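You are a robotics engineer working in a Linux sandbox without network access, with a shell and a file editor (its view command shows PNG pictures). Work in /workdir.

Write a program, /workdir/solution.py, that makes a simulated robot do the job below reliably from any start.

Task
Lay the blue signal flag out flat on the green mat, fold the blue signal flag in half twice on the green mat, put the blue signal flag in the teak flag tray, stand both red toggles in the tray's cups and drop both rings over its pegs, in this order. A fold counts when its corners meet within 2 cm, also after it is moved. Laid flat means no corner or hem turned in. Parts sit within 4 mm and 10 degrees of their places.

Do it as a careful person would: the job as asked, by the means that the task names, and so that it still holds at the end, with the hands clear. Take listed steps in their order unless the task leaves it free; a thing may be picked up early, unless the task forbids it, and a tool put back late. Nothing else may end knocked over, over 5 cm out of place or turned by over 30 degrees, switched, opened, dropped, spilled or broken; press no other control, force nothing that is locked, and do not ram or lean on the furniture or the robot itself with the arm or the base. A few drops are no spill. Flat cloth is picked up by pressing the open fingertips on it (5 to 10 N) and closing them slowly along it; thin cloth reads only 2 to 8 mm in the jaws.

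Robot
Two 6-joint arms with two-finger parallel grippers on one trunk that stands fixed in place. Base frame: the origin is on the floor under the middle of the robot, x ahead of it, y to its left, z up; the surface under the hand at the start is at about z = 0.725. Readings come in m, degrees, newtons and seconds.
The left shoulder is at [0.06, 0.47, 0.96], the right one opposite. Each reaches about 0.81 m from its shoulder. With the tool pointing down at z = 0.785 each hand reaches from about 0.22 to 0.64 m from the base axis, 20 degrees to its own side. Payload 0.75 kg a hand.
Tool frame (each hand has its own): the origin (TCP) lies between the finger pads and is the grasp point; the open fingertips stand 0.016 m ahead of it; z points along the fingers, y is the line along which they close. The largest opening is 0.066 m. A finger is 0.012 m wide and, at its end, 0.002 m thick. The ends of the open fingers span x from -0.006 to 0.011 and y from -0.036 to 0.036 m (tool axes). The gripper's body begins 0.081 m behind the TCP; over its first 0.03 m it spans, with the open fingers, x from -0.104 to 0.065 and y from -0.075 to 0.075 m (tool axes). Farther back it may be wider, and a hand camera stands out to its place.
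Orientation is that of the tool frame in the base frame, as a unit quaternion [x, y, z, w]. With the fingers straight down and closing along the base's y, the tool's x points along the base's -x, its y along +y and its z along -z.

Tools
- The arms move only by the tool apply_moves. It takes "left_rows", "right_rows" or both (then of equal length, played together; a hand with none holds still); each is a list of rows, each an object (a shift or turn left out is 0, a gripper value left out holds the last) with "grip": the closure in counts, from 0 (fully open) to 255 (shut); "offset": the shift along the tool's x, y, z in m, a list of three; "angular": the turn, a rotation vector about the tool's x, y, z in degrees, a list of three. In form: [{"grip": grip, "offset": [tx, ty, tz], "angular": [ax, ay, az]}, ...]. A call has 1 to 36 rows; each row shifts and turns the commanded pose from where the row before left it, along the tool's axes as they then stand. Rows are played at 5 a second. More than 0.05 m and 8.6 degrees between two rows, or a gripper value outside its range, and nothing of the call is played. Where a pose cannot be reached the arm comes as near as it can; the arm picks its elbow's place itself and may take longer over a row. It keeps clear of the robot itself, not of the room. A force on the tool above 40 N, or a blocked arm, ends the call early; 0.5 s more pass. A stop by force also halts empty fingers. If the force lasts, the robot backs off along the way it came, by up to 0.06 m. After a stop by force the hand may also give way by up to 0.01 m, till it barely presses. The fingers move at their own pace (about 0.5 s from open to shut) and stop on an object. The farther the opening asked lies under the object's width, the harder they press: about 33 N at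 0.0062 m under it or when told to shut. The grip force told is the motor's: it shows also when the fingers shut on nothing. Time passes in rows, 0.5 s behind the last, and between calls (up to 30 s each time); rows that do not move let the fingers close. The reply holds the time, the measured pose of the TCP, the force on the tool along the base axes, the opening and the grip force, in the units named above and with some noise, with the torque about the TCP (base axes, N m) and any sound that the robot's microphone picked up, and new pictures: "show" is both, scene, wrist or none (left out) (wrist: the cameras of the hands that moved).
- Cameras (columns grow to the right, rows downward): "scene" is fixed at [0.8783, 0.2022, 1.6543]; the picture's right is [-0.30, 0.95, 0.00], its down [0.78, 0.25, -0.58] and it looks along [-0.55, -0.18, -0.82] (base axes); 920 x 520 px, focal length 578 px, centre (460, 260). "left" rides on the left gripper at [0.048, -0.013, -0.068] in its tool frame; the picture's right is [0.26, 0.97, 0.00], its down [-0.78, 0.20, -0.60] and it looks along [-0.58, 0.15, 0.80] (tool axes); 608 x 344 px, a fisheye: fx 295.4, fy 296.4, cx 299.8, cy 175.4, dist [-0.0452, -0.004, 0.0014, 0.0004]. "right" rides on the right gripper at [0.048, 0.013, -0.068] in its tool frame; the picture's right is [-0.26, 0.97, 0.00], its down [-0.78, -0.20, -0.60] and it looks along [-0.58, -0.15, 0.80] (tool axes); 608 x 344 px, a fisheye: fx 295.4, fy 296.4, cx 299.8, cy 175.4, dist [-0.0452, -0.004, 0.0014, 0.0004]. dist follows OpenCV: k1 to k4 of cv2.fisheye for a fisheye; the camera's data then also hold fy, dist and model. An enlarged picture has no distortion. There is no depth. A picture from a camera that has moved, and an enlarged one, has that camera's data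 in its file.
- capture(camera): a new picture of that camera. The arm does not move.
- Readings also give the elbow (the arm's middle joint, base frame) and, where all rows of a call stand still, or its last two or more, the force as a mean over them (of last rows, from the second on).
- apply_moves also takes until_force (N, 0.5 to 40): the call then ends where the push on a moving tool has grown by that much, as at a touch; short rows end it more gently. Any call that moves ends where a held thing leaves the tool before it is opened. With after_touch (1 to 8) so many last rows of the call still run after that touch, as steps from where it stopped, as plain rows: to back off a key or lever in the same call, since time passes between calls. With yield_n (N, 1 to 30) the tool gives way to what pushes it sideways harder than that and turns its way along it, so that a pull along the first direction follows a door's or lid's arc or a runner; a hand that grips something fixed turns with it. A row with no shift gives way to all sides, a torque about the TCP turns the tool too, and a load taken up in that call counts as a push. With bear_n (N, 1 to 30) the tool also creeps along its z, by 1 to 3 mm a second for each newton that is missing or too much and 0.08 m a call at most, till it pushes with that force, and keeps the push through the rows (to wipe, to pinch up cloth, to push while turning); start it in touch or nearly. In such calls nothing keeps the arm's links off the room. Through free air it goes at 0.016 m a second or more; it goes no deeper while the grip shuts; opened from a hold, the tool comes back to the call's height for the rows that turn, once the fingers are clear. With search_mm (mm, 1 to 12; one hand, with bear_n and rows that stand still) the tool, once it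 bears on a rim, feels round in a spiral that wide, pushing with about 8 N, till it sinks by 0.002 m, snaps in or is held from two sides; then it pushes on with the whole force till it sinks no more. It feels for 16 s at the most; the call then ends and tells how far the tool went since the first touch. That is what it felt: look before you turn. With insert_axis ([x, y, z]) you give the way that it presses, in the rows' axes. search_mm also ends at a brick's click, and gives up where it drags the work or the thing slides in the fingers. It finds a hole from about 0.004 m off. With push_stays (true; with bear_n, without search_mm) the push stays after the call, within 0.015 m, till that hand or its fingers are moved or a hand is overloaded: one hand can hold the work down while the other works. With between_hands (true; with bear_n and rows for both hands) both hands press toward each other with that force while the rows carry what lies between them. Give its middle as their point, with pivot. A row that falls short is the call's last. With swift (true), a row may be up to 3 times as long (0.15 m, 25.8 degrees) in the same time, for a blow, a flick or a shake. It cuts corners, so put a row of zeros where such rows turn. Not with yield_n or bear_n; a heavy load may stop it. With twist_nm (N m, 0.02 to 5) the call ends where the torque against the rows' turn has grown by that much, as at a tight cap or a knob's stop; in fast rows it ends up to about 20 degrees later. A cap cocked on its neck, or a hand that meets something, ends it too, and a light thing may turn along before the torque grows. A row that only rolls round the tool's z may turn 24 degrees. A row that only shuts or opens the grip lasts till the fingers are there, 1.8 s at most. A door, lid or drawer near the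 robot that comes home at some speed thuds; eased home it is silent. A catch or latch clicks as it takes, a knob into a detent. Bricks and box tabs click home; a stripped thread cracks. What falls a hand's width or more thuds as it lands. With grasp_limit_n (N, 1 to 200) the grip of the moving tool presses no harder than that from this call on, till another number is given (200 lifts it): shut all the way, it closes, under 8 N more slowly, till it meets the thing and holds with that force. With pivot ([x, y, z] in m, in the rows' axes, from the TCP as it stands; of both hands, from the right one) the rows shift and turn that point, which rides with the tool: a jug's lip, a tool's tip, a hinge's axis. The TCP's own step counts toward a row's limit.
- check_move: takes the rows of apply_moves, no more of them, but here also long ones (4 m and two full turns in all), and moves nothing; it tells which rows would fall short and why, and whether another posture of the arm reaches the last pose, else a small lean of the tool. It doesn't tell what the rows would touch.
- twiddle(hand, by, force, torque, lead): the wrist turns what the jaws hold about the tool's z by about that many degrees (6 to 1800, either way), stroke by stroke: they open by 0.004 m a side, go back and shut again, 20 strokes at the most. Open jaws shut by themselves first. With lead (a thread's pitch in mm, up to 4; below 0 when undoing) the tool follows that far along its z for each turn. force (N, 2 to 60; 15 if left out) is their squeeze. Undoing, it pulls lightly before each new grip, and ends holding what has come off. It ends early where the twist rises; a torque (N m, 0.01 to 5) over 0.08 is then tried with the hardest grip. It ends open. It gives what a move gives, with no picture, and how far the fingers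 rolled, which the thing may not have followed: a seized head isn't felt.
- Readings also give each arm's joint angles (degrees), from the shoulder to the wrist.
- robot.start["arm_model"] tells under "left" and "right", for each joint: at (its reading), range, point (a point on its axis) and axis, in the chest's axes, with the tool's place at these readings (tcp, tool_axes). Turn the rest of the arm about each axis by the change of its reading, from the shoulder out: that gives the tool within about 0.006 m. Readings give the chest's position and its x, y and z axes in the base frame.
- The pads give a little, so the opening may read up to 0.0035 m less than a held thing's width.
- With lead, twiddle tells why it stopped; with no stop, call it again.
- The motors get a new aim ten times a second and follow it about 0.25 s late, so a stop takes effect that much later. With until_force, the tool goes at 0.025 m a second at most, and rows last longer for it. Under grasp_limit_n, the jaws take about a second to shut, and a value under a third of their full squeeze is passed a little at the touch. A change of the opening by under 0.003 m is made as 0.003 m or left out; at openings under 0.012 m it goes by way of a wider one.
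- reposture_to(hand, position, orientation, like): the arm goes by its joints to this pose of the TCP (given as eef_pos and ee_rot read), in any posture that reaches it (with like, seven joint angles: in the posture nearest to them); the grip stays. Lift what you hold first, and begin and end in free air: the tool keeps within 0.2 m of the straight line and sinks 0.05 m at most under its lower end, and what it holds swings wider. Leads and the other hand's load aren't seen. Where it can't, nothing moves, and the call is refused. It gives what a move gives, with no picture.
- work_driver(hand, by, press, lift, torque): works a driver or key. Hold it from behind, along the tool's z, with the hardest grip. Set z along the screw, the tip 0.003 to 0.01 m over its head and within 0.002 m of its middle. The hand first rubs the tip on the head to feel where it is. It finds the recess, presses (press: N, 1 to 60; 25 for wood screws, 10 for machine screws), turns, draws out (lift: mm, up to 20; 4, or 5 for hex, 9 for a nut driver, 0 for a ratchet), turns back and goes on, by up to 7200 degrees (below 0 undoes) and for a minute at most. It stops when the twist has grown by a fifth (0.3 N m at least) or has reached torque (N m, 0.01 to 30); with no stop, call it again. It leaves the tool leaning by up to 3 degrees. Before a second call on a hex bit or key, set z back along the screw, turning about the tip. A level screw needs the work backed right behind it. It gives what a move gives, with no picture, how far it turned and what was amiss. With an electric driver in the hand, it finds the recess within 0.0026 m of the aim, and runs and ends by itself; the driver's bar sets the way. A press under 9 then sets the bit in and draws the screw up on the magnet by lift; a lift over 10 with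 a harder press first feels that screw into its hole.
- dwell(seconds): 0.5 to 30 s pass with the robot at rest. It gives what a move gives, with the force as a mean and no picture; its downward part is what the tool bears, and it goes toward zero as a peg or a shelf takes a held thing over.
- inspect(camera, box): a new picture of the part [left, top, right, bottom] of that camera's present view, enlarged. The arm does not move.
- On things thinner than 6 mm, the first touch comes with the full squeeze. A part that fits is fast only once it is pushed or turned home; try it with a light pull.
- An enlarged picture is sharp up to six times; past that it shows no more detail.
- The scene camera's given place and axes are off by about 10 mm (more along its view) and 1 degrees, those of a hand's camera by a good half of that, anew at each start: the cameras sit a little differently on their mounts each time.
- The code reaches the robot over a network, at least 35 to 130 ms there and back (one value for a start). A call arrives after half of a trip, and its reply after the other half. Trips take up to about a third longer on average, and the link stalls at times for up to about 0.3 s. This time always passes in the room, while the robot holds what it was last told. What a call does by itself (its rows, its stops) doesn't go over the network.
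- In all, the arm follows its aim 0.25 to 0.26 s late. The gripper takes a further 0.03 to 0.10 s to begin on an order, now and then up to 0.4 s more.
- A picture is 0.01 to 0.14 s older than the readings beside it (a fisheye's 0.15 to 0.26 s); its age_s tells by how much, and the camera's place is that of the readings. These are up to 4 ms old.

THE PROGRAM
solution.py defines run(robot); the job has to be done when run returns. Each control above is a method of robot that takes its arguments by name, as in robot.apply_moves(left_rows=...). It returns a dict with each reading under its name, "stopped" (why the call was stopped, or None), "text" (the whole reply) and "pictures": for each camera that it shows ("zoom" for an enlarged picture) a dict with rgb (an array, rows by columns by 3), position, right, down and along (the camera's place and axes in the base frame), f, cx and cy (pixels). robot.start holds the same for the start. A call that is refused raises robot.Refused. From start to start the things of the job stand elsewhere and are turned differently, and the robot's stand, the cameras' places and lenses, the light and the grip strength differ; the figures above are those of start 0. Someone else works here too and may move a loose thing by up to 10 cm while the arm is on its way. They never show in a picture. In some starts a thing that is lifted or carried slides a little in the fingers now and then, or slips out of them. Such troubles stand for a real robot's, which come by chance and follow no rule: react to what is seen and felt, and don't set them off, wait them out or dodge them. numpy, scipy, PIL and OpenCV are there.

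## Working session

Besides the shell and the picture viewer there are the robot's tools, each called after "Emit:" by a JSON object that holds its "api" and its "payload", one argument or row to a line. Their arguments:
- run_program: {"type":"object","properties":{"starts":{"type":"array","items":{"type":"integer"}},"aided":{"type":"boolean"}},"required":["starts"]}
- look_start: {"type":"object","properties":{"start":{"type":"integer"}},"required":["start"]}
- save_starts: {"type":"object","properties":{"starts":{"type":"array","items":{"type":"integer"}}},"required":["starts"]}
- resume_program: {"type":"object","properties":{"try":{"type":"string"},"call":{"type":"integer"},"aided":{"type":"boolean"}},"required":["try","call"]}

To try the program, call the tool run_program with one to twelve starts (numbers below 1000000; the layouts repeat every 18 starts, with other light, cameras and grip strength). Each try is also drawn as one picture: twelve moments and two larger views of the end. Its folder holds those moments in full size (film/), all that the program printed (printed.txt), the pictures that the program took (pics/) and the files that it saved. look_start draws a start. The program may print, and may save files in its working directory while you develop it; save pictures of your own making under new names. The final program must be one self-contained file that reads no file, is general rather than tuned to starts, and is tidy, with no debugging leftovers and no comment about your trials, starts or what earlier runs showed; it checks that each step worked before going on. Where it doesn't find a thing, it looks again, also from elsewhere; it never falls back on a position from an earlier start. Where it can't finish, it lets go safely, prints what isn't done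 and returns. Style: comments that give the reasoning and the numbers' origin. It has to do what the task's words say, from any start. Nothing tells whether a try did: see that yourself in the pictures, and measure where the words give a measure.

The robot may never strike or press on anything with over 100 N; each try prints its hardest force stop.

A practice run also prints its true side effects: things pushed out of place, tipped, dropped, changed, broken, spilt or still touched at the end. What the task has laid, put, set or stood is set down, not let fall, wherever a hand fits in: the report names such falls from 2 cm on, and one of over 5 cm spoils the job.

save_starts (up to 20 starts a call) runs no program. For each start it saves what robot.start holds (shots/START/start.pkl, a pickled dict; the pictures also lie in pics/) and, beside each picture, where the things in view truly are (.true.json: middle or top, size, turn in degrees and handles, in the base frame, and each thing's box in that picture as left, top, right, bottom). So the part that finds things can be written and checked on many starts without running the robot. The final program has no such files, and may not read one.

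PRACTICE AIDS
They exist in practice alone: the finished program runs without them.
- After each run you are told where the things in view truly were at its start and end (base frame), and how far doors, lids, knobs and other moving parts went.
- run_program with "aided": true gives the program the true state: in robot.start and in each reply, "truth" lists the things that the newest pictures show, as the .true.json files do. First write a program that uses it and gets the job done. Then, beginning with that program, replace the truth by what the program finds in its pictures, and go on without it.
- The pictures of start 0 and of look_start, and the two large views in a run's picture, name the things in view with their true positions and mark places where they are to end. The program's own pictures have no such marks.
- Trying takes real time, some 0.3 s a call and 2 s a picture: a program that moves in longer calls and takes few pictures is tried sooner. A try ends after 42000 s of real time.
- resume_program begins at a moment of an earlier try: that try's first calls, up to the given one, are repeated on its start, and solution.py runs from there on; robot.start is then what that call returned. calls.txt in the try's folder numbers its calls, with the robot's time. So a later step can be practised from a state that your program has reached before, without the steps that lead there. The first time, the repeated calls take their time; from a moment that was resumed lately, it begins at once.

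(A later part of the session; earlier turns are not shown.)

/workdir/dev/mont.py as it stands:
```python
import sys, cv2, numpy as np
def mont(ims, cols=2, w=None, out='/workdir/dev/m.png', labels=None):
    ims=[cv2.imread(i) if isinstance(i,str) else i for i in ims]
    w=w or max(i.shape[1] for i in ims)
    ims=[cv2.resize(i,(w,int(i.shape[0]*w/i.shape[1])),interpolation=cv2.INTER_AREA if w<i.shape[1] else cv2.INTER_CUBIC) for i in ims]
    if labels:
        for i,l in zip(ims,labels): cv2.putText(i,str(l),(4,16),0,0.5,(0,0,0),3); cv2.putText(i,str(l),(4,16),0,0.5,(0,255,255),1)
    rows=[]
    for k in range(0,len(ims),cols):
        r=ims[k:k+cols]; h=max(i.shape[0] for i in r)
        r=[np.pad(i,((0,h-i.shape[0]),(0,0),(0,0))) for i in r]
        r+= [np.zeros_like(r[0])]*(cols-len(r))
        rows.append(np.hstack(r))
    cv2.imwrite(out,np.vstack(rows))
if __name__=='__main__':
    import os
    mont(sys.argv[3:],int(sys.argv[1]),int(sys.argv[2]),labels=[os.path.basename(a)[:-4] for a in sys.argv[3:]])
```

View /workdir/dev/m.png

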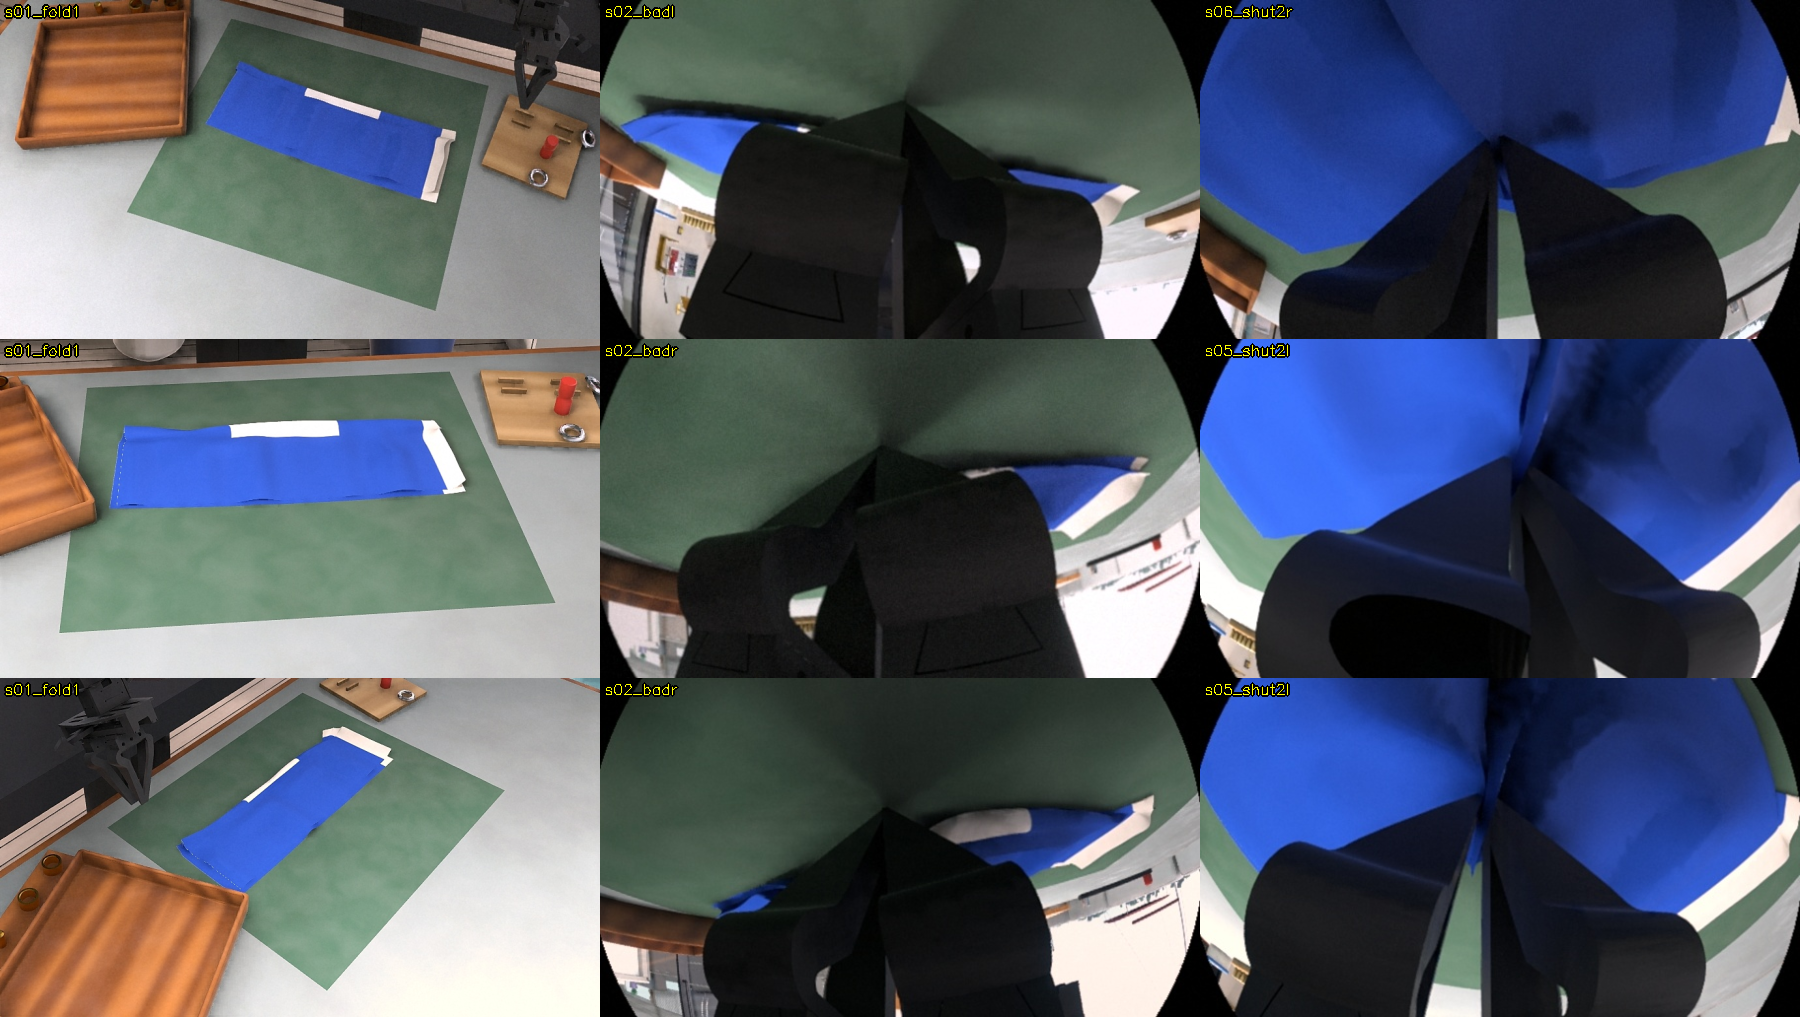

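```bash
cd /workdir; ls runs | tr '\n' ' '; echo; for f in x5 x6 x7 x8; do echo "=== $f"; wc -l dev/$f.py; done; cat dev/x7.py | cut -c1-260 | head -90
```

```text
002_start0 003_start0 003_start11 003_start3 003_start9 004_start0 004_start10 004_start12 004_start14 004_start5 004_start7 005_start0 006_start0 006_start108 006_start126 006_start144 006_start162 006_start18 006_start180 006_start198 006_start36 006_start54 006_start72 006_start90 007_start0 007_start108 007_start126 007_start144 007_start162 007_start18 007_start180 007_start198 007_start36 007_start54 007_start72 007_start90 008_start0 008_start108 008_start18 009_start0 009_start108 009_start126 009_start144 009_start162 009_start18 009_start180 009_start198 009_start36 009_start54 009_start72 009_start90 010_start0 010_start108 010_start126 010_start144 010_start162 010_start18 010_start180 010_start198 010_start36 010_start54 010_start72 010_start90 011_start0 011_start108 011_start126 011_start144 011_start162 011_start18 011_start180 011_start198 011_start36 011_start54 011_start72 011_start90 012_start0 012_start108 012_start126 012_start144 012_start162 012_start18 012_start180 012_start198 012_start36 012_start54 012_start72 012_start90 013_start0 013_start108 013_start126 013_start144 013_start162 013_start18 013_start180 013_start198 013_start36 013_start54 013_start72 013_start90 
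=== x5
29 dev/x5.py
=== x6
114 dev/x6.py
=== x7
88 dev/x7.py
=== x8
76 dev/x8.py
def rel(rig,tag,w,off,bar):
    """corners relative to the hands: behind the bar, across, height"""
    f=thing(rig.reply,'blue signal flag')
    if not f: return
    C=np.array(f[0]['own_corners'])+np.r_[off,0]; m=np.mean([tips_of(a.pose) for a in rig.arms],axis=0)
    a,b=[tips_of(a.pose) for a in rig.arms]; u=unit((a-b)*[1,1,0]); back=np.cross(u,UP)
    if back[0]<0: back=-back
    log(f"   REL {tag:10s} x{m[0]:.3f} h{(a[2]-TABLE)*1000:.0f},{(b[2]-TABLE)*1000:.0f} back",((C-m)@back*1000).round(),'across',((C-m)@u*1000).round(),'z',((C[:,2]-TABLE)*1000).round(),rig.reply['stopped'] or '')
def profile(name,l,D):
    """(travel, height, tilt) stations, speed"""
    t=30 if 't' in name else 12
    P={'A':[(0.03,l+0.035),(0.06,l-0.005),(0.12,l-0.04),(D,0.012)],
       'B':[(0,l+0.008),(0.06,l-0.008),(0.13,l-0.027),(D,0.012)],
       'C':[(0,l+0.012),(0.01,l-0.010),(0.10,l-0.014),(0.14,l-0.03),(D,0.012)],
       'D':[(0,l+0.012),(0.01,l-0.020),(0.10,l-0.024),(0.14,l-0.04),(D,0.012)],
       'E':[(0,l+0.012),(0.01,l-0.003),(0.07,l-0.007),(0.13,l-0.02),(D,0.012)]}[name[0]]
    if name[0]=='A': P=[(D-0.22+s,h) for s,h in P[:-1]]+[P[-1]]
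    return [(s,h,t if k<len(P)-1 else 5) for k,(s,h) in enumerate(P)], 0.24 if 'f' in name else 0.09
def lay(rig,bar,name,l,e,w,sw,D,off,tag,lean=0,sw0=None):
    st,speed=profile(name,l,D); sw0=sw if sw0 is None else sw0
    S=[(e-w*(D-s),h,sw0+(sw-sw0)*s/D,t,lean*(1 if k<len(st)-1 else 1)) for k,(s,h,t) in enumerate(st)]
    up=(S[0][0],l+0.03)+S[0][2:]
    rig.move(bar.path([up]),0.15,rest=2); rel(rig,'hang',w,off,bar)
    P=bar.path(S); check(P,name)
    if 'f' in name: rig.move(P,speed)
    else:
        rig.move({a:p[:2] for a,p in P.items()},speed); rel(rig,name,w,off,bar)
        for k in range(2,len(S)):
            rig.move({a:p[k] for a,p in P.items()},speed)
            if k<len(S)-1: rel(rig,name,w,off,bar)
            if k==len(S)-2 and V%4==0: shot(rig,tag+name,e-w*(D-st[k][0]-0.03),0.22 if tag=='L1' else 0.14)
    rel(rig,tag+' '+name,w,off,bar); gaps(rig,tag+' '+name)
def unlay(rig,bar,l,e,w,sw,lean=0):
    rig.move(bar.path([(e-w*0.12,l+0.03,sw,12,lean)]),0.15)
def run2(robot):
    rig=Rig(robot); L,R=rig.arms
    mat=calibrate(rig); save_cal(rig,mat); rig.scene_view=View(robot.start['pictures']['scene'],rig.scene)
    off=mat.place[:2]-thing(robot.start,'green mat')[0]['top'][:2]; log('V',V,'mat',mat.place,off)
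    C=corners(rig,off); my=mat.place[1]
    eL=unit(C[3]-C[0]); eR=unit(C[2]-C[1]); s=0.125; F=6
    pL=C[0]+s*eL+0.012*np.cross(eL,UP); pR=C[1]+s*eR-0.02*np.cross(eR,UP)
    G={L:tips_at(pL,attitude(bearing(eL)-90,10)),R:tips_at(pR,attitude(bearing(eR)+90,10))}
    rig.move(lifted(G,0.08),0.22)
    press(rig,G,F,within=0.004)
    W=[0.366,0.361,0.372][V%3]
    iL=(tips_of(L.pose)-C[0])@np.cross(eL,UP); iR=-(tips_of(R.pose)-C[1])@np.cross(eR,UP)
    def spread(W): return {L:tips_at([0.42-0.15+s,my+W/2-iL,TABLE],attitude(-90,10)),R:tips_at([0.42-0.15+s,my-W/2+iR,TABLE],attitude(90,10))}
    drag(rig,spread(W),F); gaps(rig,'drag')
    if V%3==2: drag(rig,spread(0.364),F,0.02); gaps(rig,'back')
    rig.run({a:[a.joints]*3 for a in rig.arms},push={a:-UP*1.0 for a in rig.arms}); logarm(rig,'eased')
    rig.move({a:shifted(a.pose,UP*0.008) for a in rig.arms},0.02,free=False)
    rig.move({a:shifted(a.pose,UP*0.035) for a in rig.arms}); gaps(rig,'FLAT')
    shot(rig,'flat')
    # fold 1
    C=corners(rig,off); mL=(C[0]+C[3])/2; mR=(C[1]+C[2])/2; u=unit(mL-mR); way=np.cross(UP,u)
    inset=0.018; bias=0.002
    G={L:tips_at(mL-inset*u-bias*way,attitude(bearing(-u),10)),R:tips_at(mR+inset*u-bias*way,attitude(bearing(u),10))}
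    press(rig,G,6); pinch(rig,[L,R],6); gaps(rig,'shut')
    bar=Bar(G,way); sw=wrapped(180-bearing(way)); l=0.117; e=np.array([0.29,my]); w=np.array([-1,0])
    rig.move(bar.path([(bar.middle,0.04),(bar.middle,l+0.03)]),0.1)
    names=[['A','C','Bf','B'],['Ct','D','Af','Bt'],['E','Btf','Dt','C'],['B','Et','Cf','Ct']][V%4]
    for k,name in enumerate(names):
        if k: unlay(rig,bar,l,e,w,sw)
        lay(rig,bar,name,l,e,w,sw,0.245,off,'L1')
    release(rig,[L,R],at(w,0)*0.5); gaps(rig,'FOLD1')
    rig.move({a:shifted(a.pose,[0.04,a.side*0.1,0.08]) for a in rig.arms},0.2); shot(rig,'fold1')
    # fold 2
    ccw=V<6; far,near=(L,R) if ccw else (R,L); sg=1 if ccw else -1
    F2=9
    C=corners(rig,off); mL=(C[0]+C[3])/2; mR=(C[1]+C[2])/2; u=unit(mL-mR); a0=np.cross(u,UP); hem=(mL+mR)/2
    hem=hem+a0*(max((C-hem)@a0)-0.003)
    G={far:tips_at(hem-a0*0.018,attitude(bearing(a0),0)),near:tips_at(hem-a0*0.122,attitude(bearing(a0),25))}
    check({a:[T] for a,T in G.items()},'pinch2')
    rig.move({far:shifted(G[far],UP*0.07+u*sg*0.1),near:shifted(G[near],UP*0.07-u*sg*0.1)},0.2)
    rig.move(lifted(G,0.06),0.15)
    press(rig,G,F2,clear=0.012); pinch(rig,[L,R],F2); gaps(rig,'shut2')
    bar=Bar(G,u*sg); sw=wrapped(180-8*sg-bearing(u*sg)); w=heading(180-8*sg)[:2]; l=0.150; e=np.array([0.295,0.02*sg]); m=bar.middle[:2]; m2=np.array([0.34,0.03*sg])
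    st=[(m,0.04),(m2,l+0.02)]+[(m2+(0.03*k,-0.01*k*sg),l+0.03,sw*k/4,3*k,0) for k in range(1,5)]
    P=bar.path(st); check(P,'f2')
    rig.move(P,0.1); logarm(rig,'swung',{a:p[-1] for a,p in P.items()}); gaps(rig,'swung')
    names=[['Ct','Dt','Btf','Bt'],['Bt','Et','Atf','Ct'],['Dt','At','Ctf','Et']][V%3]
    for k,name in enumerate(names):
        if k: unlay(rig,bar,l,e,w,sw)
        lay(rig,bar,name,l,e,w,sw,0.245,off,'L2')
    release(rig,[L,R],at(w,0)*0.5); gaps(rig,'FOLD2')
    rig.move({a:shifted(a.pose,[0.03,a.side*0.1,0.08]) for a in rig.arms},0.2)
    mid=at(e-0.065*w,TABLE)
    rig.move({L:park(L),R:viewpoint(R,mid,0.27,50,0)},0.22,jaws={L:JAW,R:JAW},rest=2); gaps(rig,'rest'); shot(rig,'fold2',mid,0.17); v=wrist(rig,R,'fold2')
```

```bash
cd /workdir; cat dev/x8.py | cut -c1-240 | head -60; grep -h -E "mode|GAPS (FLAT|uncurl|FOLD1|FOLD2)" runs/011_start*/log.txt | cut -c1-200 | head -60
```

```text
def fling(rig,bar,stations):
    P=bar.path(stations); check(P,'fling')
    rig.run({a:a.line(p,[1]*len(p)) for a,p in P.items()},swift=True,rest=1)
    logarm(rig,'flung',{a:p[-1] for a,p in P.items()})
def lay(rig,bar,mode,l,e,w,sw,D,off,tag,t=20,dsw=0):
    def S(s,h,tilt=t): return (e-w*(D-s),h,sw+dsw*min(1,max(0,(s-0.03)/(D-0.05))),tilt)
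    if mode=='G':
        rig.move(bar.path([S(0,l+0.03)]),0.12,rest=1); rel(rig,'hang',w,off,bar)
        P=bar.path([S(0,l+0.012),S(0.01,l-0.010),S(0.09,l-0.014),S(0.125,l-0.03),S(D,0.012,5)]); check(P,'G'); rig.move(P,0.09)
    else:
        pre=mode[-1]=='p'
        rig.move(bar.path([S(0.11 if pre else 0,l+0.03)]),0.12,rest=2); rel(rig,'hang',w,off,bar)
        st=[S(0.055,l+0.035),S(0,l+0.035)] if pre else []
        if mode[1]=='1': st+=[S(0.10,l-0.005),S(D-0.012,0.032+max(l-0.125,0),8)]
        if mode[1]=='2': st+=[S(0.135,l-0.03),S(D-0.012,0.032,8)]
        if mode[1]=='0': st+=[S(0.07,l+0.005),S(0.14,l*0.6),S(D-0.012,0.03,8)]
        fling(rig,bar,st+[S(D-0.005,0.025,6)]); rel(rig,mode,w,off,bar)
        rig.move(bar.path([S(D,0.012,5)]),0.06)
    rel(rig,tag+' '+mode,w,off,bar); gaps(rig,tag+' '+mode)
def run2(robot):
    rig=Rig(robot); L,R=rig.arms
    mat=load_cal(rig,f'/workdir/runs/010_start{START}/cal.pkl'); rig.scene_view=View(robot.start['pictures']['scene'],rig.scene)
    off=mat.place[:2]-thing(robot.start,'green mat')[0]['top'][:2]
    unc,m1,m2,ccw,diag=[(1,'G','F1',0,0),(1,'G','F1p',0,0),(1,'G','F2',0,0),(1,'G','G',0,45),(0,'F1','F0p',0,0),(0,'F1','F1',0,30),(1,'F1','F2p',0,0),(0,'F2','F1p',1,0),
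                        (0,'F1p','F1',1,0),(0,'F1p','G',0,45),(0,'F0p','F1p',0,30),(0,'F0','F2',1,0)][V%12]
    log('mode',unc,m1,m2,'ccw' if ccw else 'cw',diag)
    C=corners(rig,off); my=mat.place[1]
    eL=unit(C[3]-C[0]); eR=unit(C[2]-C[1]); s=0.135; F=6
    pL=C[0]+s*eL+0.012*np.cross(eL,UP); pR=C[1]+s*eR-0.02*np.cross(eR,UP)
    G={L:tips_at(pL,attitude(bearing(eL)-90,10)),R:tips_at(pR,attitude(bearing(eR)+90,10))}
    if unc:
        d=heading(bearing(eR)+45); w0=[0.042,0.05,0.042,0.06,0,0,0.05][V]; cl=[0.010,0.012,0.018,0.02,0,0,0.02][V]
        T=tips_at(C[1]+d*(0.003+w0/2),attitude(bearing(d)-90,0))
        rig.move({L:shifted(G[L],[0,0.12,0.12]),R:shifted(T,UP*0.06)},0.22)
        press(rig,{R:T},5,opening=w0,clear=0.012); gaps(rig,'pressed')
        rig.hold([R],2,jaws={R:w0-cl}); gaps(rig,'ridge'); wrist(rig,R,'ridge')
        rig.hold([R],2,jaws={R:w0})
        rig.move({R:shifted(R.pose,UP*0.06)},0.1); gaps(rig,'UNC')
    rig.move(lifted(G,0.08),0.22)
    press(rig,G,F,within=0.004)
    iL=(tips_of(L.pose)-C[0])@np.cross(eL,UP); iR=-(tips_of(R.pose)-C[1])@np.cross(eR,UP)
    def spread(W): return {L:tips_at([0.42-0.15+s,my+W/2-iL,TABLE],attitude(-90,10)),R:tips_at([0.42-0.15+s,my-W/2+iR,TABLE],attitude(90,10))}
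    drag(rig,spread(0.366),F); gaps(rig,'drag'); log('sep',np.linalg.norm(tips_of(L.pose)-tips_of(R.pose))+iL+iR)
    rig.run({a:[a.joints]*3 for a in rig.arms},push={a:-UP*1.0 for a in rig.arms})
    rig.move({a:[shifted(a.pose,UP*0.004),shifted(a.pose,UP*0.008),shifted(a.pose,UP*0.04)] for a in rig.arms},0.1); gaps(rig,'FLAT')
    shot(rig,'flat')
    # fold 1
    C=corners(rig,off,1); mL=(C[0]+C[3])/2; mR=(C[1]+C[2])/2; u=unit(mL-mR); way=np.cross(UP,u)
    inset=0.02; bias=0.001
    G={L:tips_at(mL-inset*u-bias*way,attitude(bearing(-u),10)),R:tips_at(mR+inset*u-bias*way,attitude(bearing(u),10))}
    press(rig,G,8); pinch(rig,[L,R],8); gaps(rig,'shut')
    bar=Bar(G,way); sw=wrapped(180-bearing(way)); l=0.117; e=np.array([0.315,my]); w=np.array([-1,0])
    rig.move(bar.path([(bar.middle,0.04),(bar.middle,l+0.03)]),0.1)
    lay(rig,bar,m1,l,e,w,sw,0.23,off,'L1')
    release(rig,[L,R],at(w,0)*0.5); gaps(rig,'FOLD1')
    rig.move({a:shifted(a.pose,[0.04,a.side*0.1,0.08]) for a in rig.arms},0.2); shot(rig,'fold1')
    # fold 2
    far,near=(L,R) if ccw else (R,L); sg=1 if ccw else -1
    F2=9
    C=corners(rig,off,2); mL=(C[0]+C[3])/2; mR=(C[1]+C[2])/2; u=unit(mL-mR); a0=np.cross(u,UP); hem=(mL+mR)/2
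mode 1 G F1 cw 0
   GAPS FLAT t 27.6 [[0.262, 0.19, 0.725], [0.261, -0.181, 0.728], [0.559, -0.181, 0.725], [0.561, 0.186, 0.737]] open 1.0 top 0.738 | 03 [299.  -4.  12.] 12 [298.   0.  -3.] 01 [  -1. -371.    3.] ma
   GAPS FOLD1 t 49.0 [[0.416, 0.194, 0.727], [0.411, -0.184, 0.727], [0.417, -0.18, 0.727], [0.414, 0.194, 0.739]] open 0.45 top 0.743 | 03 [-2.  0. 12.] 12 [6. 4. 0.] 01 [  -5. -378.    0.] max 378.0
   GAPS FOLD2 t 77.2 [[0.447, -0.1, 0.733], [0.454, -0.087, 0.729], [0.447, -0.1, 0.725], [0.448, -0.09, 0.741]] open 0.21 top 0.754 | 03 [ 1. 10.  8.] 12 [ -7. -13.  -4.] 01 [ 7. 13. -4.] max 19.0
mode 1 F1 F2p cw 0
   GAPS FLAT t 37.3 [[0.274, 0.191, 0.725], [0.259, -0.181, 0.734], [0.556, -0.184, 0.725], [0.555, 0.184, 0.739]] open 0.97 top 0.742 | 03 [281.  -7.  14.] 12 [297.  -3.  -9.] 01 [ -15. -372.    9.] 
   GAPS FOLD1 t 64.7 [[0.403, 0.185, 0.727], [0.407, -0.194, 0.725], [0.421, -0.182, 0.725], [0.402, 0.188, 0.742]] open 0.42 top 0.747 | 03 [-1.  3. 15.] 12 [14. 12.  0.] 01 [   4. -379.   -2.] max 3
   GAPS FOLD2 t 95.0 [[0.461, -0.076, 0.725], [0.449, -0.046, 0.732], [0.418, -0.13, 0.725], [0.442, -0.147, 0.735]] open 0.2 top 0.78 | 03 [-19. -71.  10.] 12 [-31. -84.  -7.] 01 [-12.  30.   7.] max
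mode 0 F2 F1p ccw 0
   GAPS FLAT t 12.8 [[0.26, 0.197, 0.725], [0.262, -0.177, 0.736], [0.561, -0.179, 0.725], [0.558, 0.195, 0.736]] open 1.0 top 0.739 | 03 [298.  -2.  11.] 12 [299.  -2. -11.] 01 [   2. -374.   11.] ma
   GAPS FOLD1 t 37.0 [[0.389, 0.258, 0.726], [0.298, -0.016, 0.736], [0.556, -0.026, 0.725], [0.363, 0.259, 0.76]] open 0.47 top 0.773 | 03 [-26.   1.  34.] 12 [258. -10. -11.] 01 [ -91. -274.   10.] 
   GAPS FOLD2 t 71.6 [[0.381, 0.1, 0.725], [0.342, -0.05, 0.739], [0.483, 0.152, 0.725], [0.258, 0.093, 0.736]] open 0.32 top 0.769 | 03 [-123.   -7.   11.] 12 [141. 202. -14.] 01 [ -39. -150.   14.] 
mode 0 F1p F1 ccw 0
   GAPS FLAT t 14.8 [[0.259, 0.196, 0.725], [0.26, -0.177, 0.736], [0.56, -0.18, 0.725], [0.558, 0.195, 0.736]] open 1.0 top 0.737 | 03 [299.  -1.  11.] 12 [300.  -3. -11.] 01 [   1. -373.   11.] max 
   GAPS FOLD1 t 37.1 [[0.414, 0.185, 0.728], [0.409, -0.189, 0.725], [0.41, -0.188, 0.725], [0.41, 0.182, 0.736]] open 0.42 top 0.745 | 03 [-4. -3.  8.] 12 [1. 1. 0.] 01 [  -5. -374.   -3.] max 374.0
   GAPS FOLD2 t 63.7 [[0.45, 0.108, 0.734], [0.449, 0.115, 0.736], [0.449, 0.118, 0.736], [0.439, 0.1, 0.738]] open 0.21 top 0.76 | 03 [-11.  -8.   4.] 12 [0. 3. 0.] 01 [-1.  7.  2.] max 21.0
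mode 0 F1p G cw 45
   GAPS FLAT t 14.3 [[0.26, 0.192, 0.725], [0.267, -0.183, 0.737], [0.558, -0.186, 0.725], [0.56, 0.187, 0.736]] open 1.0 top 0.737 | 03 [300.  -5.  11.] 12 [291.  -3. -12.] 01 [   7. -375.   12.] max
   GAPS FOLD1 t 34.9 [[0.415, 0.196, 0.728], [0.405, -0.184, 0.725], [0.418, -0.181, 0.725], [0.416, 0.191, 0.739]] open 0.42 top 0.742 | 03 [ 1. -5. 11.] 12 [13.  3.  0.] 01 [ -10. -380.   -3.] max 3
   GAPS FOLD2 t 66.8 [[0.453, -0.013, 0.727], [0.469, -0.039, 0.725], [0.465, -0.074, 0.745], [0.461, -0.086, 0.758]] open 0.18 top 0.759 | 03 [  8. -73.  31.] 12 [ -4. -35.  20.] 01 [ 16. -26.  -2.] 
mode 1 G F1p cw 0
   GAPS FLAT t 30.8 [[0.259, 0.19, 0.725], [0.262, -0.185, 0.728], [0.559, -0.186, 0.725], [0.558, 0.188, 0.736]] open 1.0 top 0.737 | 03 [299.  -2.  11.] 12 [297.  -1.  -3.] 01 [   3. -375.    3.] ma
   GAPS FOLD1 t 52.2 [[0.394, 0.253, 0.725], [0.322, -0.077, 0.729], [0.579, -0.039, 0.725], [0.377, 0.259, 0.738]] open 0.55 top 0.761 | 03 [-17.   6.  13.] 12 [257.  38.  -4.] 01 [ -72. -330.    4.]
   GAPS FOLD2 t 93.7 [[0.394, 0.253, 0.725], [0.323, -0.077, 0.728], [0.579, -0.039, 0.725], [0.377, 0.26, 0.738]] open 0.55 top 0.761 | 03 [-17.   7.  13.] 12 [256.  38.  -3.] 01 [ -71. -330.    3.] 
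mode 0 F0p F1p cw 30
   GAPS FLAT t 15.7 [[0.26, 0.195, 0.725], [0.262, -0.178, 0.736], [0.561, -0.18, 0.725], [0.559, 0.194, 0.736]] open 1.0 top 0.737 | 03 [299.  -1.  11.] 12 [299.  -2. -11.] 01 [   2. -373.   11.] max
   GAPS FOLD1 t 36.3 [[0.412, 0.194, 0.727], [0.408, -0.183, 0.725], [0.428, -0.179, 0.725], [0.415, 0.198, 0.735]] open 0.49 top 0.741 | 03 [3. 4. 8.] 12 [20.  4.  0.] 01 [  -4. -377.   -2.] max 381.
   GAPS FOLD2 t 70.6 [[0.469, -0.046, 0.734], [0.468, -0.022, 0.732], [0.443, -0.1, 0.726], [0.457, -0.082, 0.733]] open 0.24 top 0.759 | 03 [-12. -36.  -1.] 12 [-25. -78.  -6.] 01 [-1. 24. -2.] max 8
mode 0 F0 F2 ccw 0
   GAPS FLAT t 13.2 [[0.26, 0.195, 0.725], [0.261, -0.178, 0.736], [0.561, -0.181, 0.725], [0.559, 0.193, 0.736]] open 1.0 top 0.736 | 03 [299.  -2.  11.] 12 [300.  -3. -11.] 01 [   1. -373.   11.] ma
   GAPS FOLD1 t 32.6 [[0.406, 0.195, 0.727], [0.401, -0.184, 0.725], [0.414, -0.183, 0.725], [0.417, 0.193, 0.736]] open 0.45 top 0.746 | 03 [11. -2.  9.] 12 [13.  1.  0.] 01 [  -5. -379.   -2.] max 3
   GAPS FOLD2 t 66.9 [[0.447, -0.017, 0.725], [0.494, -0.006, 0.732], [0.446, 0.124, 0.725], [0.418, 0.082, 0.725]] open 0.27 top 0.768 | 03 [-29.  99.   0.] 12 [-48. 130.  -7.] 01 [47. 11.  7.] max 1
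mode 1 G F2 cw 0
   GAPS FLAT t 30.0 [[0.26, 0.192, 0.725], [0.264, -0.183, 0.728], [0.56, -0.184, 0.725], [0.554, 0.19, 0.737]] open 1.0 top 0.739 | 03 [294.  -2.  12.] 12 [296.  -1.  -3.] 01 [   4. -375.    3.] max 
   GAPS FOLD1 t 52.7 [[0.407, 0.216, 0.728], [0.299, -0.016, 0.728], [0.554, -0.029, 0.725], [0.4, 0.237, 0.727]] open 0.47 top 0.781 | 03 [-7. 21. -1.] 12 [255. -13.  -3.] 01 [-108. -232.    0.] max 
   GAPS FOLD2 t 93.3 [[0.407, 0.216, 0.728], [0.299, -0.016, 0.728], [0.554, -0.029, 0.725], [0.4, 0.237, 0.727]] open 0.47 top 0.781 | 03 [-7. 21. -1.] 12 [255. -13.  -3.] 01 [-108. -232.    0.] max 
mode 1 G G cw 45
   GAPS FLAT t 28.4 [[0.257, 0.19, 0.725], [0.264, -0.18, 0.728], [0.56, -0.179, 0.725], [0.554, 0.19, 0.737]] open 1.0 top 0.74 | 03 [297.   0.  12.] 12 [296.   1.  -3.] 01 [   7. -370.    3.] max 47
   GAPS FOLD1 t 52.5 [[0.413, 0.199, 0.731], [0.416, -0.176, 0.728], [0.423, -0.184, 0.728], [0.42, 0.191, 0.734]] open 0.48 top 0.747 | 03 [ 7. -8.  3.] 12 [ 7. -8.  0.] 01 [   3. -375.   -3.] max 38
   GAPS FOLD2 t 82.8 [[0.462, -0.059, 0.731], [0.424, -0.045, 0.725], [0.37, -0.077, 0.725], [0.458, -0.064, 0.729]] open 0.21 top 0.761 | 03 [-4. -5. -2.] 12 [-54. -32.   0.] 01 [-38.  14.  -6.] max 
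mode 0 F1 F0p cw 0
   GAPS FLAT t 15.7 [[0.26, 0.192, 0.725], [0.261, -0.182, 0.736], [0.561, -0.185, 0.725], [0.56, 0.189, 0.736]] open 1.0 top 0.736 | 03 [300.  -3.  11.] 12 [300.  -3. -11.] 01 [   1. -374.   11.] max
   GAPS FOLD1 t 36.3 [[0.41, 0.199, 0.728], [0.408, -0.18, 0.725], [0.416, -0.18, 0.725], [0.42, 0.193, 0.738]] open 0.45 top 0.745 | 03 [10. -6. 10.] 12 [8. 0. 0.] 01 [  -2. -379.   -3.] max 379.0
   GAPS FOLD2 t 70.6 [[0.459, -0.12, 0.736], [0.445, -0.125, 0.729], [0.409, -0.13, 0.725], [0.442, -0.133, 0.742]] open 0.21 top 0.761 | 03 [-17. -13.   6.] 12 [-36.  -5.  -4.] 01 [-14.  -5.  -7.] ma
mode 0 F1 F1 cw 30
   GAPS FLAT t 15.8 [[0.26, 0.193, 0.725], [0.263, -0.181, 0.738], [0.562, -0.183, 0.725], [0.559, 0.191, 0.736]] open 1.0 top 0.738 | 03 [299.  -2.  11.] 12 [299.  -2. -13.] 01 [   3. -374.   13.] ma
   GAPS FOLD1 t 38.1 [[0.402, 0.185, 0.728], [0.38, -0.194, 0.725], [0.402, -0.191, 0.725], [0.416, 0.183, 0.737]] open 0.43 top 0.739 | 03 [14. -2.  9.] 12 [22.  3.  0.] 01 [ -22. -379.   -3.] max 38
   GAPS FOLD2 t 67.5 [[0.45, -0.071, 0.746], [0.449, -0.081, 0.733], [0.434, -0.133, 0.727], [0.451, -0.082, 0.758]] open 0.21 top 0.758 | 03 [  1. -11.  12.] 12 [-15. -52.  -6.] 01 [ -1. -10. -13.] m
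```

```bash
cd /workdir; cat dev/x5.py | cut -c1-240; echo ======; cat dev/x4.py | cut -c1-240 | head -70; ls runs/006_start0 runs/007_start0 runs/009_start0
```

```text
def pack(v): return dict(rgb=np.clip(v.rgb,0,255).astype(np.uint8),focal=v.focal,centre=v.centre,dist=v.dist,pose=v.pose)
def zoom(rig,cam,view,p,r):
    c=view.pixels(np.array(p)); d=np.linalg.norm(p-view.eye); h=r/d*view.focal[0]
    return rig.look(cam,[c[0]-h,c[1]-h,c[0]+h,c[1]+h])
def run(robot):
    rig=Rig(robot); L,R=rig.arms
    mat=calibrate(rig); save_cal(rig,mat); sv=rig.scene_view=View(robot.start['pictures']['scene'],rig.scene)
    off=np.r_[mat.place[:2]-thing(robot.start,'green mat')[0]['top'][:2],0]; log('mat',mat.place,off)
    out=[];parts=[]
    tray=thing(robot.start,'teak flag tray')[0]; a=tray['yaw']+90
    ledge=np.array(tray['centre'])+off-heading(a)*0.118; log('ledge',ledge,a)
    th=thing(robot.start,'flag toggle')+thing(robot.start,'halyard ring'); log(th)
    k=0
    for s,dz,yaw,lean in [(0.06,0.10,0,0),(-0.06,0.10,0,0),(0,0.15,a,-10),(0.08,0.07,60,20),(-0.05,0.07,-60,10)]:
        p=ledge+heading(a+90)*s
        t=np.array(th[k%4]['centre'])+off; k+=1
        rig.move({R:tips_at(p+UP*dz-heading(yaw)*0.02,attitude(yaw,lean)),L:tips_at(t+UP*0.08-heading(-20)*0.02,attitude(-20,0))},0.22,rest=2)
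        v=rig.look(R); keep(v,'R'); parts.append(('R',pack(v))); 
        try: z=zoom(rig,R,v,p,0.06); keep(z,'Rz'); parts.append(('Rz',pack(z)))
        except robot.Refused as e: log(e)
        v=rig.look(L); keep(v,'L'); parts.append(('L',pack(v)))
        try: z=zoom(rig,L,v,t,0.04); keep(z,'Lz'); parts.append(('Lz',pack(z)))
        except robot.Refused as e: log(e)
    rig.move({R:shifted(R.pose,UP*0.12),L:frame(attitude(0),[0.3,0.5,0.98])},0.22)
    for yaw,lean,roll in [(-110,0,0),(-60,0,0),(-10,0,0),(35,0,0),(80,0,0),(130,0,0),(175,0,0),(130,30,0),(60,55,0),(60,0,50),(10,50,0),(-30,20,50)]:
        T=frame(attitude(yaw,lean,roll),[0.44,-0.16,0.84]); rig.move({R:T},0.22,rest=1)
        c=sv.pixels(R.pose[:3,3]-0.1*R.pose[:3,2]); h=0.19/np.linalg.norm(R.pose[:3,3]-sv.eye)*sv.focal[0]
        v=rig.look(rig.scene,np.clip([c[0]-h,c[1]-h,c[0]+h,c[1]+h],0,[919,519,919,519])); keep(v,'hand'); out.append((pack(v),R.pose))
    pickle.dump((out,parts),open('hand.pkl','wb'))
======
V=START//18
def corners(rig,off): return np.c_[np.array(thing(rig.reply,'blue signal flag')[0]['own_corners'])[:,:2]+off,np.full(4,TABLE)]
def gaps(rig,tag):
    f=logflag(rig,tag); C=np.array(f['own_corners'])
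    log('   GAPS',tag,'03',((C[3]-C[0])*1000).round(),'12',((C[2]-C[1])*1000).round(),'01',((C[1]-C[0])*1000).round(),'32',((C[2]-C[3])*1000).round())
def press(rig,G,w,force,z=0.002,hover=0.03):
    up={a:shifted(T,UP*hover) for a,T in G.items()}
    rig.move(up,0.22,jaws={a:w for a in G}); logarm(rig,'above',up)
    dn={a:shifted(T,UP*z) for a,T in G.items()}
    rig.move(dn,0.05,free=False); logarm(rig,'down',dn)
    rig.run({a:[a.joints]*3 for a in G},push={a:-UP*force for a in G}); logarm(rig,'bear',G)
def shut(rig,arms,mode):
    if mode==0:
        w0=arms[0].width
        ws=[0.052,0.04,0.028,0.016]; ws=[w for w in ws if w<w0-0.005]+[0,0]
        rig.play({a:[a.command]*len(ws) for a in arms},{a:[255*(1-w/JAW) for w in ws] for a in arms})
    else:
        rig.play({a:[a.command]*2 for a in arms},{a:[255,255] for a in arms},grasp_limit_n=40)
    logarm(rig,'shut')
def drag(rig,G,force,mu=0.5,speed=0.05):
    P={a:force*(mu*unit((tips_of(T)-tips_of(a.pose))*[1,1,0])-UP) for a,T in G.items()}
    G={a:tips_at(at(tips_of(T),tips_of(a.pose)[2]),T[:3,:3]) for a,T in G.items()}
    rig.move(G,speed,push=P); logarm(rig,'drag',G)
def lay(rig,G,way,length,h,extra,tilt,back,zend,tag):
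    "G: pinch poses; way: direction in which the fold edge travels"
    axis=np.cross(UP,way); P={}
    for a,T in G.items():
        p=at(tips_of(T),TABLE); R=T[:3,:3]; P[a]=[]
        def pose(s,z,t): return tips_at(p+way*s+UP*z,turn(axis*np.radians(t))@R)
        P[a]=[pose(0,0.04,0),pose(0,h,0),pose(-back,h,0)]
        s0=-back+extra
        P[a]+=[pose(s0,length-0.01,0),pose(s0+0.5*length,0.5*length+0.005,tilt*0.6),pose(s0+length+0.005,zend,tilt)]
    rig.move({a:P[a][:2] for a in G},0.08); logarm(rig,'lift',{a:P[a][1] for a in G}); gaps(rig,tag+'top'); snap(rig,tag+'top')
    rig.move({a:P[a][2:4] for a in G},0.08); gaps(rig,tag+'touch')
    rig.move({a:P[a][4:] for a in G},0.08); logarm(rig,'laid',{a:P[a][-1] for a in G}); gaps(rig,tag+'laid')
    rig.hold(list(G),1,jaws={a:0.02 for a in G})
    rig.move({a:[shifted(a.pose,way*0.045+UP*0.02),shifted(a.pose,way*0.05+UP*0.12+[0,a.side*0.05,0])] for a in G},0.12); gaps(rig,tag.upper()); snap(rig,tag)
def run(robot):
    rig=Rig(robot); L,R=rig.arms
    mat=calibrate(rig); save_cal(rig,mat); rig.scene_view=View(robot.start['pictures']['scene'],rig.scene)
    off=mat.place[:2]-thing(robot.start,'green mat')[0]['top'][:2]; log('V',V,'mat',mat.place,off)
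    C=corners(rig,off); my=mat.place[1]
    eL=unit(C[3]-C[0]); eR=unit(C[2]-C[1])
    s=[0.12,0.15,0.15][V%3]; F=[5,5,3][V%3]
    pL=C[0]+s*eL+0.012*np.cross(eL,UP); pR=C[1]+s*eR-0.02*np.cross(eR,UP)
    G={L:tips_at(pL,attitude(bearing(eL)-90,15)),R:tips_at(pR,attitude(bearing(eR)+90,15))}
    rig.move({a:shifted(T,UP*0.08) for a,T in G.items()},0.22)
    press(rig,G,JAW,F)
    W=0.376
    iL=(tips_of(L.pose)-C[0])@np.cross(eL,UP); iR=-(tips_of(R.pose)-C[1])@np.cross(eR,UP); log('insets',iL,iR)
    G={L:tips_at([0.425-0.15+s,my+W/2-iL,TABLE],attitude(-90,15)),R:tips_at([0.425-0.15+s,my-W/2+iR,TABLE],attitude(90,15))}
    drag(rig,G,F); logflag(rig)
    drag(rig,G,F,speed=0.02); logflag(rig)
    G={a:shifted(a.pose,UP*0.06) for a in rig.arms}; rig.move(G); logarm(rig,'up',G); logflag(rig,'FLAT'); snap(rig,'flat')
    # fold 1
    inset,w,h,extra,tilt=[(.02,.066,.14,.03,35),(.05,.066,.14,.03,35),(.08,.066,.14,.03,35),(.02,.05,.15,.03,35),(.05,.05,.15,.03,35),(.08,.05,.15,.03,35),
       (.02,.066,.17,.05,35),(.05,.066,.17,.05,35),(.08,.066,.17,.05,35),(.05,.066,.12,.03,35),(.05,.066,.14,.03,0),(.05,.066,.14,.07,35)][V%12]
    C=corners(rig,off); mL=(C[0]+C[3])/2; mR=(C[1]+C[2])/2; u=unit(mL-mR); way=np.cross(UP,u)
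    G={L:tips_at(mL-inset*u,attitude(bearing(-u),10)),R:tips_at(mR+inset*u,attitude(bearing(u),10))}
    if inset>0.06: G={L:tips_at(mL-inset*u,attitude(bearing(-u),25)),R:tips_at(mR+inset*u,attitude(bearing(u),25))}
    rig.move({a:shifted(T,UP*0.06) for a,T in G.items()},0.22)
    press(rig,G,w,6); shut(rig,[L,R],V%2); gaps(rig,'shut')
    lay(rig,G,way,0.15-w/2,h,extra,tilt,0.06+extra-0.03,0.012,'fold1')
    # fold 2
    F,along,h,extra=[(6,.5,.19,.03),(10,.5,.19,.03),(6,.5,.22,.05),(10,.5,.17,.03)][V%4]
    rig.move({L:frame(attitude(0),[0.3,0.4,0.95])},0.22)
    C=corners(rig,off); mL=(C[0]+C[3])/2; mR=(C[1]+C[2])/2; u=unit(mL-mR); 
    mid=(mL+mR)/2+np.cross(UP,u)*0.143*along
    G={R:tips_at(mid,attitude(bearing(u)-90,10))}
    rig.move({a:shifted(T,UP*0.08) for a,T in G.items()},0.22)
runs/006_start0:
cal.pkl
calls.txt
film
film.png
log.txt
pics
printed.txt
s01_flat.jpg
s02_Lpress.jpg
s03_apex.jpg
s04_Llaid.jpg
s05_fold1.jpg
s06_Lpress2.jpg
s07_apex2.jpg
s08_fold2.jpg
solution.py

runs/007_start0:
cal.pkl
calls.txt
film
film.png
log.txt
pics
printed.txt
s01_flat.jpg
s02_fold1top.jpg
s03_fold1.jpg
s04_fold2top.jpg
s05_fold2.jpg
s06_Rtop.jpg
solution.py

runs/009_start0:
cal.pkl
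calls.txt
film
film.png
log.txt
pics
printed.txt
s01_flat.jpg
s02_fold1.jpg
s03_shut2.jpg
s04_swung.jpg
s05_fold2.jpg
s06_fold2r.jpg
s07_mid.jpg
s08_trayr.jpg
solution.py
views.pkl
```

```bash
cd /workdir; python3 dev/mont.py 3 600 runs/013_start144/s0[6-9]*.jpg runs/013_start144/s1*.jpg runs/013_start18/s*fold2r.jpg; ls runs/013_start144
```

```text
calls.txt
film
film.png
log.txt
pics
printed.txt
s01_fold1.jpg
s02_badr.jpg
s03_badr.jpg
s04_badr.jpg
s05_shut2l.jpg
s06_shut2r.jpg
s07_fold2r.jpg
s08_shut3r.jpg
s09_mid.jpg
s10_trayr.jpg
solution.py
views.pkl
```

View /workdir/dev/m.png

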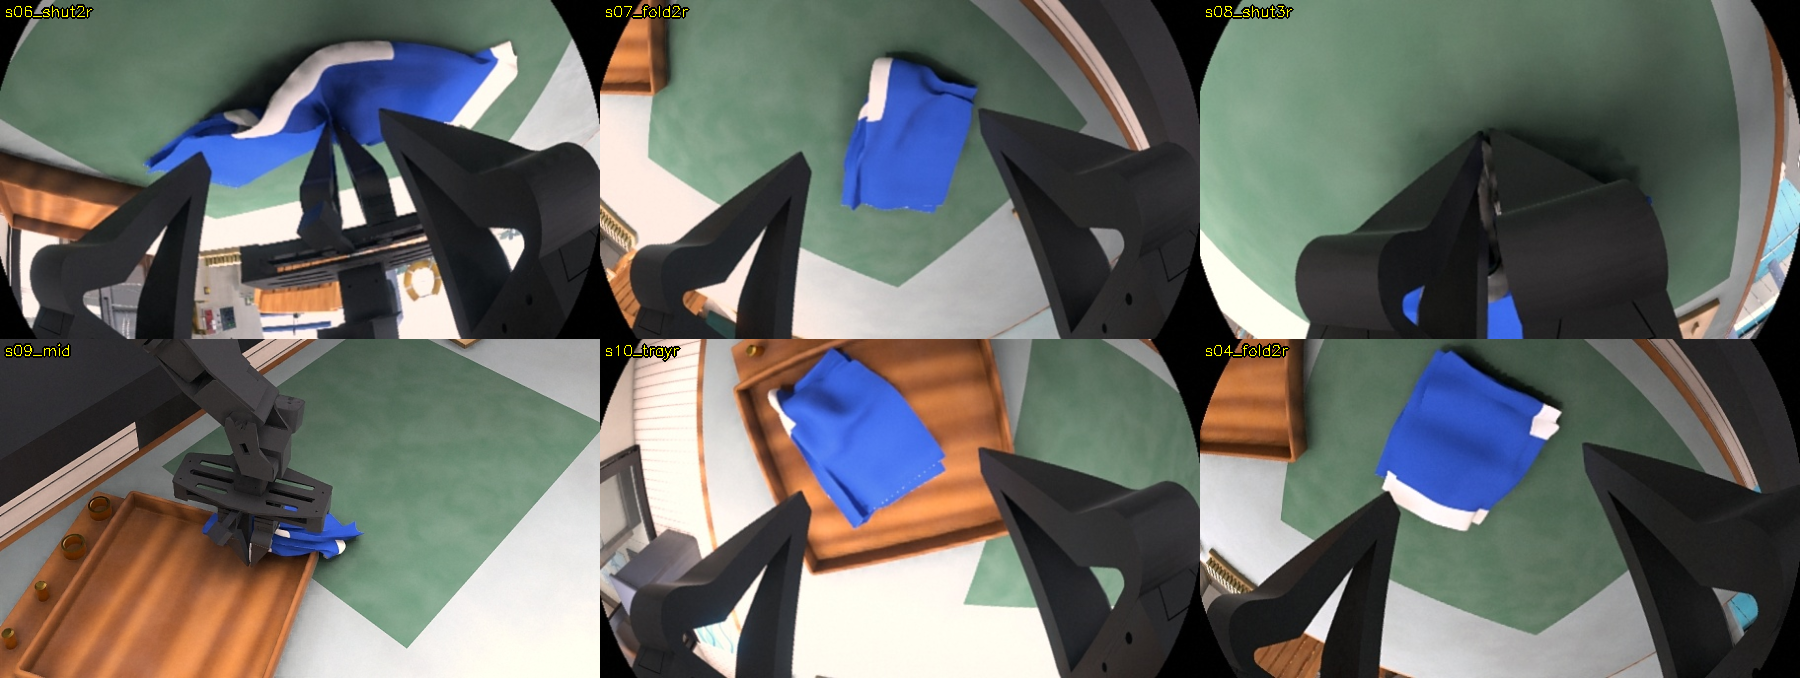

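```bash
cd /workdir; sed -n '/^def run/,$p' runs/006_start0/solution.py | tail -62 | cut -c1-250; python3 dev/mont.py 4 450 runs/006_start{0,36,72}/s0{3,4,5,8}*.jpg
```

```text
def run(robot):
    rig=Rig(robot); L,R=rig.arms
    mat=calibrate(rig); save_cal(rig,mat); rig.scene_view=View(robot.start['pictures']['scene'],rig.scene)
    off=mat.place[:2]-thing(robot.start,'green mat')[0]['top'][:2]; log('V',V,'mat',mat.place,off)
    C=corners(rig,off); my=mat.place[1]
    eL=unit(C[3]-C[0]); eR=unit(C[2]-C[1])
    pL=C[0]+0.12*eL+0.012*np.cross(eL,UP); pR=C[1]+0.14*eR-0.02*np.cross(eR,UP)
    G={L:tips_at(pL,attitude(bearing(eL)-90,20)),R:tips_at(pR,attitude(bearing(eR)+90,20))}
    rig.move({a:shifted(T,UP*0.08) for a,T in G.items()},0.22)
    press(rig,G,JAW,force=[7,5,9][V%3])
    W=0.38
    dL=np.array([0,my+W/2-0.012-pL[1],0]); dR=np.array([0,my-W/2+0.02-pR[1],0])
    slide(rig,{L:(dL,-np.radians(bearing(eL))),R:(dR,-np.radians(bearing(eR)))},10,bear_n=[7,5,9][V%3]); logarm(rig,'drag'); logflag(rig)
    for i in range(2):
        slide(rig,{L:(np.array([0,0.006,0]),0),R:(np.array([0,-0.006,0]),0)},2,bear_n=[7,5,9][V%3]); logarm(rig,'drag'); logflag(rig)
    G={a:shifted(a.pose,UP*0.06) for a in rig.arms}; rig.move(G); logarm(rig,'up',G); logflag(rig,'FLAT'); snap(rig,'flat')
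    # fold 1
    ang,w,endlean,h=[(0,.03,0,.12),(45,.03,0,.12),(90,.03,0,.12),(0,.02,0,.12),(45,.02,0,.12),(90,.02,0,.12),(0,.045,0,.12),(45,.045,0,.12),(0,.03,35,.12),(45,.03,35,.12),(90,.03,35,.12),(45,.03,35,.08)][V%12]
    C=corners(rig,off); G={};U={};tg={}
    for a,c,n in ((L,C[3],C[0]),(R,C[2],C[1])):
        u=np.array([-np.sin(np.radians(ang)),-a.side*np.cos(np.radians(ang)),0]); U[a]=u
        outer=c+np.array([-0.011,-a.side*0.011,0]); inner=outer+w*u
        G[a]=tips_at(outer+u*w/2,attitude(-a.side*ang,15))
        tg[a]=n+(inner-c)*[-1,1,0]
    rig.move({a:shifted(T,UP*0.06) for a,T in G.items()},0.22)
    press(rig,G,w); keep(rig.look(L),'Lpress')
    slide(rig,{a:(U[a]*w/2,0) for a in G},5,w=0,bear_n=7); logarm(rig,'shut'); logflag(rig); 
    P={}
    for a in G:
        p0=tips_of(a.pose);R0=a.pose[:3,:3];R1=turn([0,-np.radians(endlean),0])@attitude(-a.side*ang,0); P[a]=[]
        for s in np.linspace(0,1,11)[1:]:
            p=p0+(tg[a]-p0)*(1-np.cos(np.pi*s))/2+UP*(h*np.sin(np.pi*s)+0.014*s)
            P[a].append(tips_at(p,between(frame(R0,p),frame(R1,p),s)[:3,:3]))
    rig.move({a:P[a][:2] for a in G},0.1); logarm(rig,'lift',{a:P[a][1] for a in G}); logflag(rig)
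    rig.move({a:P[a][2:5] for a in G},0.1); logflag(rig); snap(rig,'apex')
    rig.move({a:P[a][5:] for a in G},0.1); logarm(rig,'laid',{a:P[a][-1] for a in G}); logflag(rig); keep(rig.look(L),'Llaid')
    rig.hold(list(G),3,jaws={a:0.03 for a in G}); logflag(rig)
    rig.move({a:shifted(a.pose,UP*0.1+[0,a.side*0.03,0]) for a in G}); logflag(rig,'FOLD1'); snap(rig,'fold1')
    # fold 2
    ang,w,along=[(0,.03,.5),(90,.03,.5),(0,.045,.5),(90,.045,.5),(0,.066,.5),(90,.066,.5),(0,.03,.15),(90,.03,.15),(0,.045,.15),(90,.045,.2),(45,.045,.15),(90,.066,.3)][(V*5)%12]
    log('fold2',ang,w,along)
    rig.move({R:frame(attitude(0),[0.3,-0.4,0.95])},0.22)
    C=corners(rig,off); x0=max(C[0][0],C[3][0]); yl=min(C[0][1],C[3][1]); yr=(C[1][1]+C[2][1])/2
    u=np.array([np.sin(np.radians(ang)),-np.cos(np.radians(ang)),0])
    mid=np.array([x0+along*0.145,yl-0.013,TABLE])+np.array([0,u[1]*w/2,0])
    G={L:tips_at(mid,attitude(-ang if ang!=45 else 45,10))}
    rig.move({a:shifted(T,UP*0.07) for a,T in G.items()},0.22)
    press(rig,G,w,force=8); keep(rig.look(L),'Lpress2')
    slide(rig,{L:(np.array([0,u[1]*w/2,0]),0)},6,w=0,bear_n=8); logarm(rig,'shut',G); logflag(rig)
    p0=tips_of(L.pose);R0=L.pose[:3,:3]; t=np.array([p0[0],yr+(yl-p0[1]),TABLE]); R1=turn([-np.radians(25),0,0])@attitude(-ang if ang!=45 else 45,0); P=[]
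    for s in np.linspace(0,1,11)[1:]:
        p=p0+(t-p0)*(1-np.cos(np.pi*s))/2+UP*(0.14*np.sin(np.pi*s)+0.025*s)
        P.append(tips_at(p,between(frame(R0,p),frame(R1,p),s)[:3,:3]))
    rig.move({L:P[:4]},0.1); logflag(rig); snap(rig,'apex2')
    rig.move({L:P[4:]},0.1); logarm(rig,'laid',{L:P[-1]}); logflag(rig)
    rig.hold([L],3,jaws={L:0.03})
    rig.move({L:[shifted(L.pose,UP*0.08),shifted(L.pose,[0,0.2,0.2])]},0.2); logflag(rig,'FOLD2'); snap(rig,'fold2',(0.36,-0.05),0.2)
```

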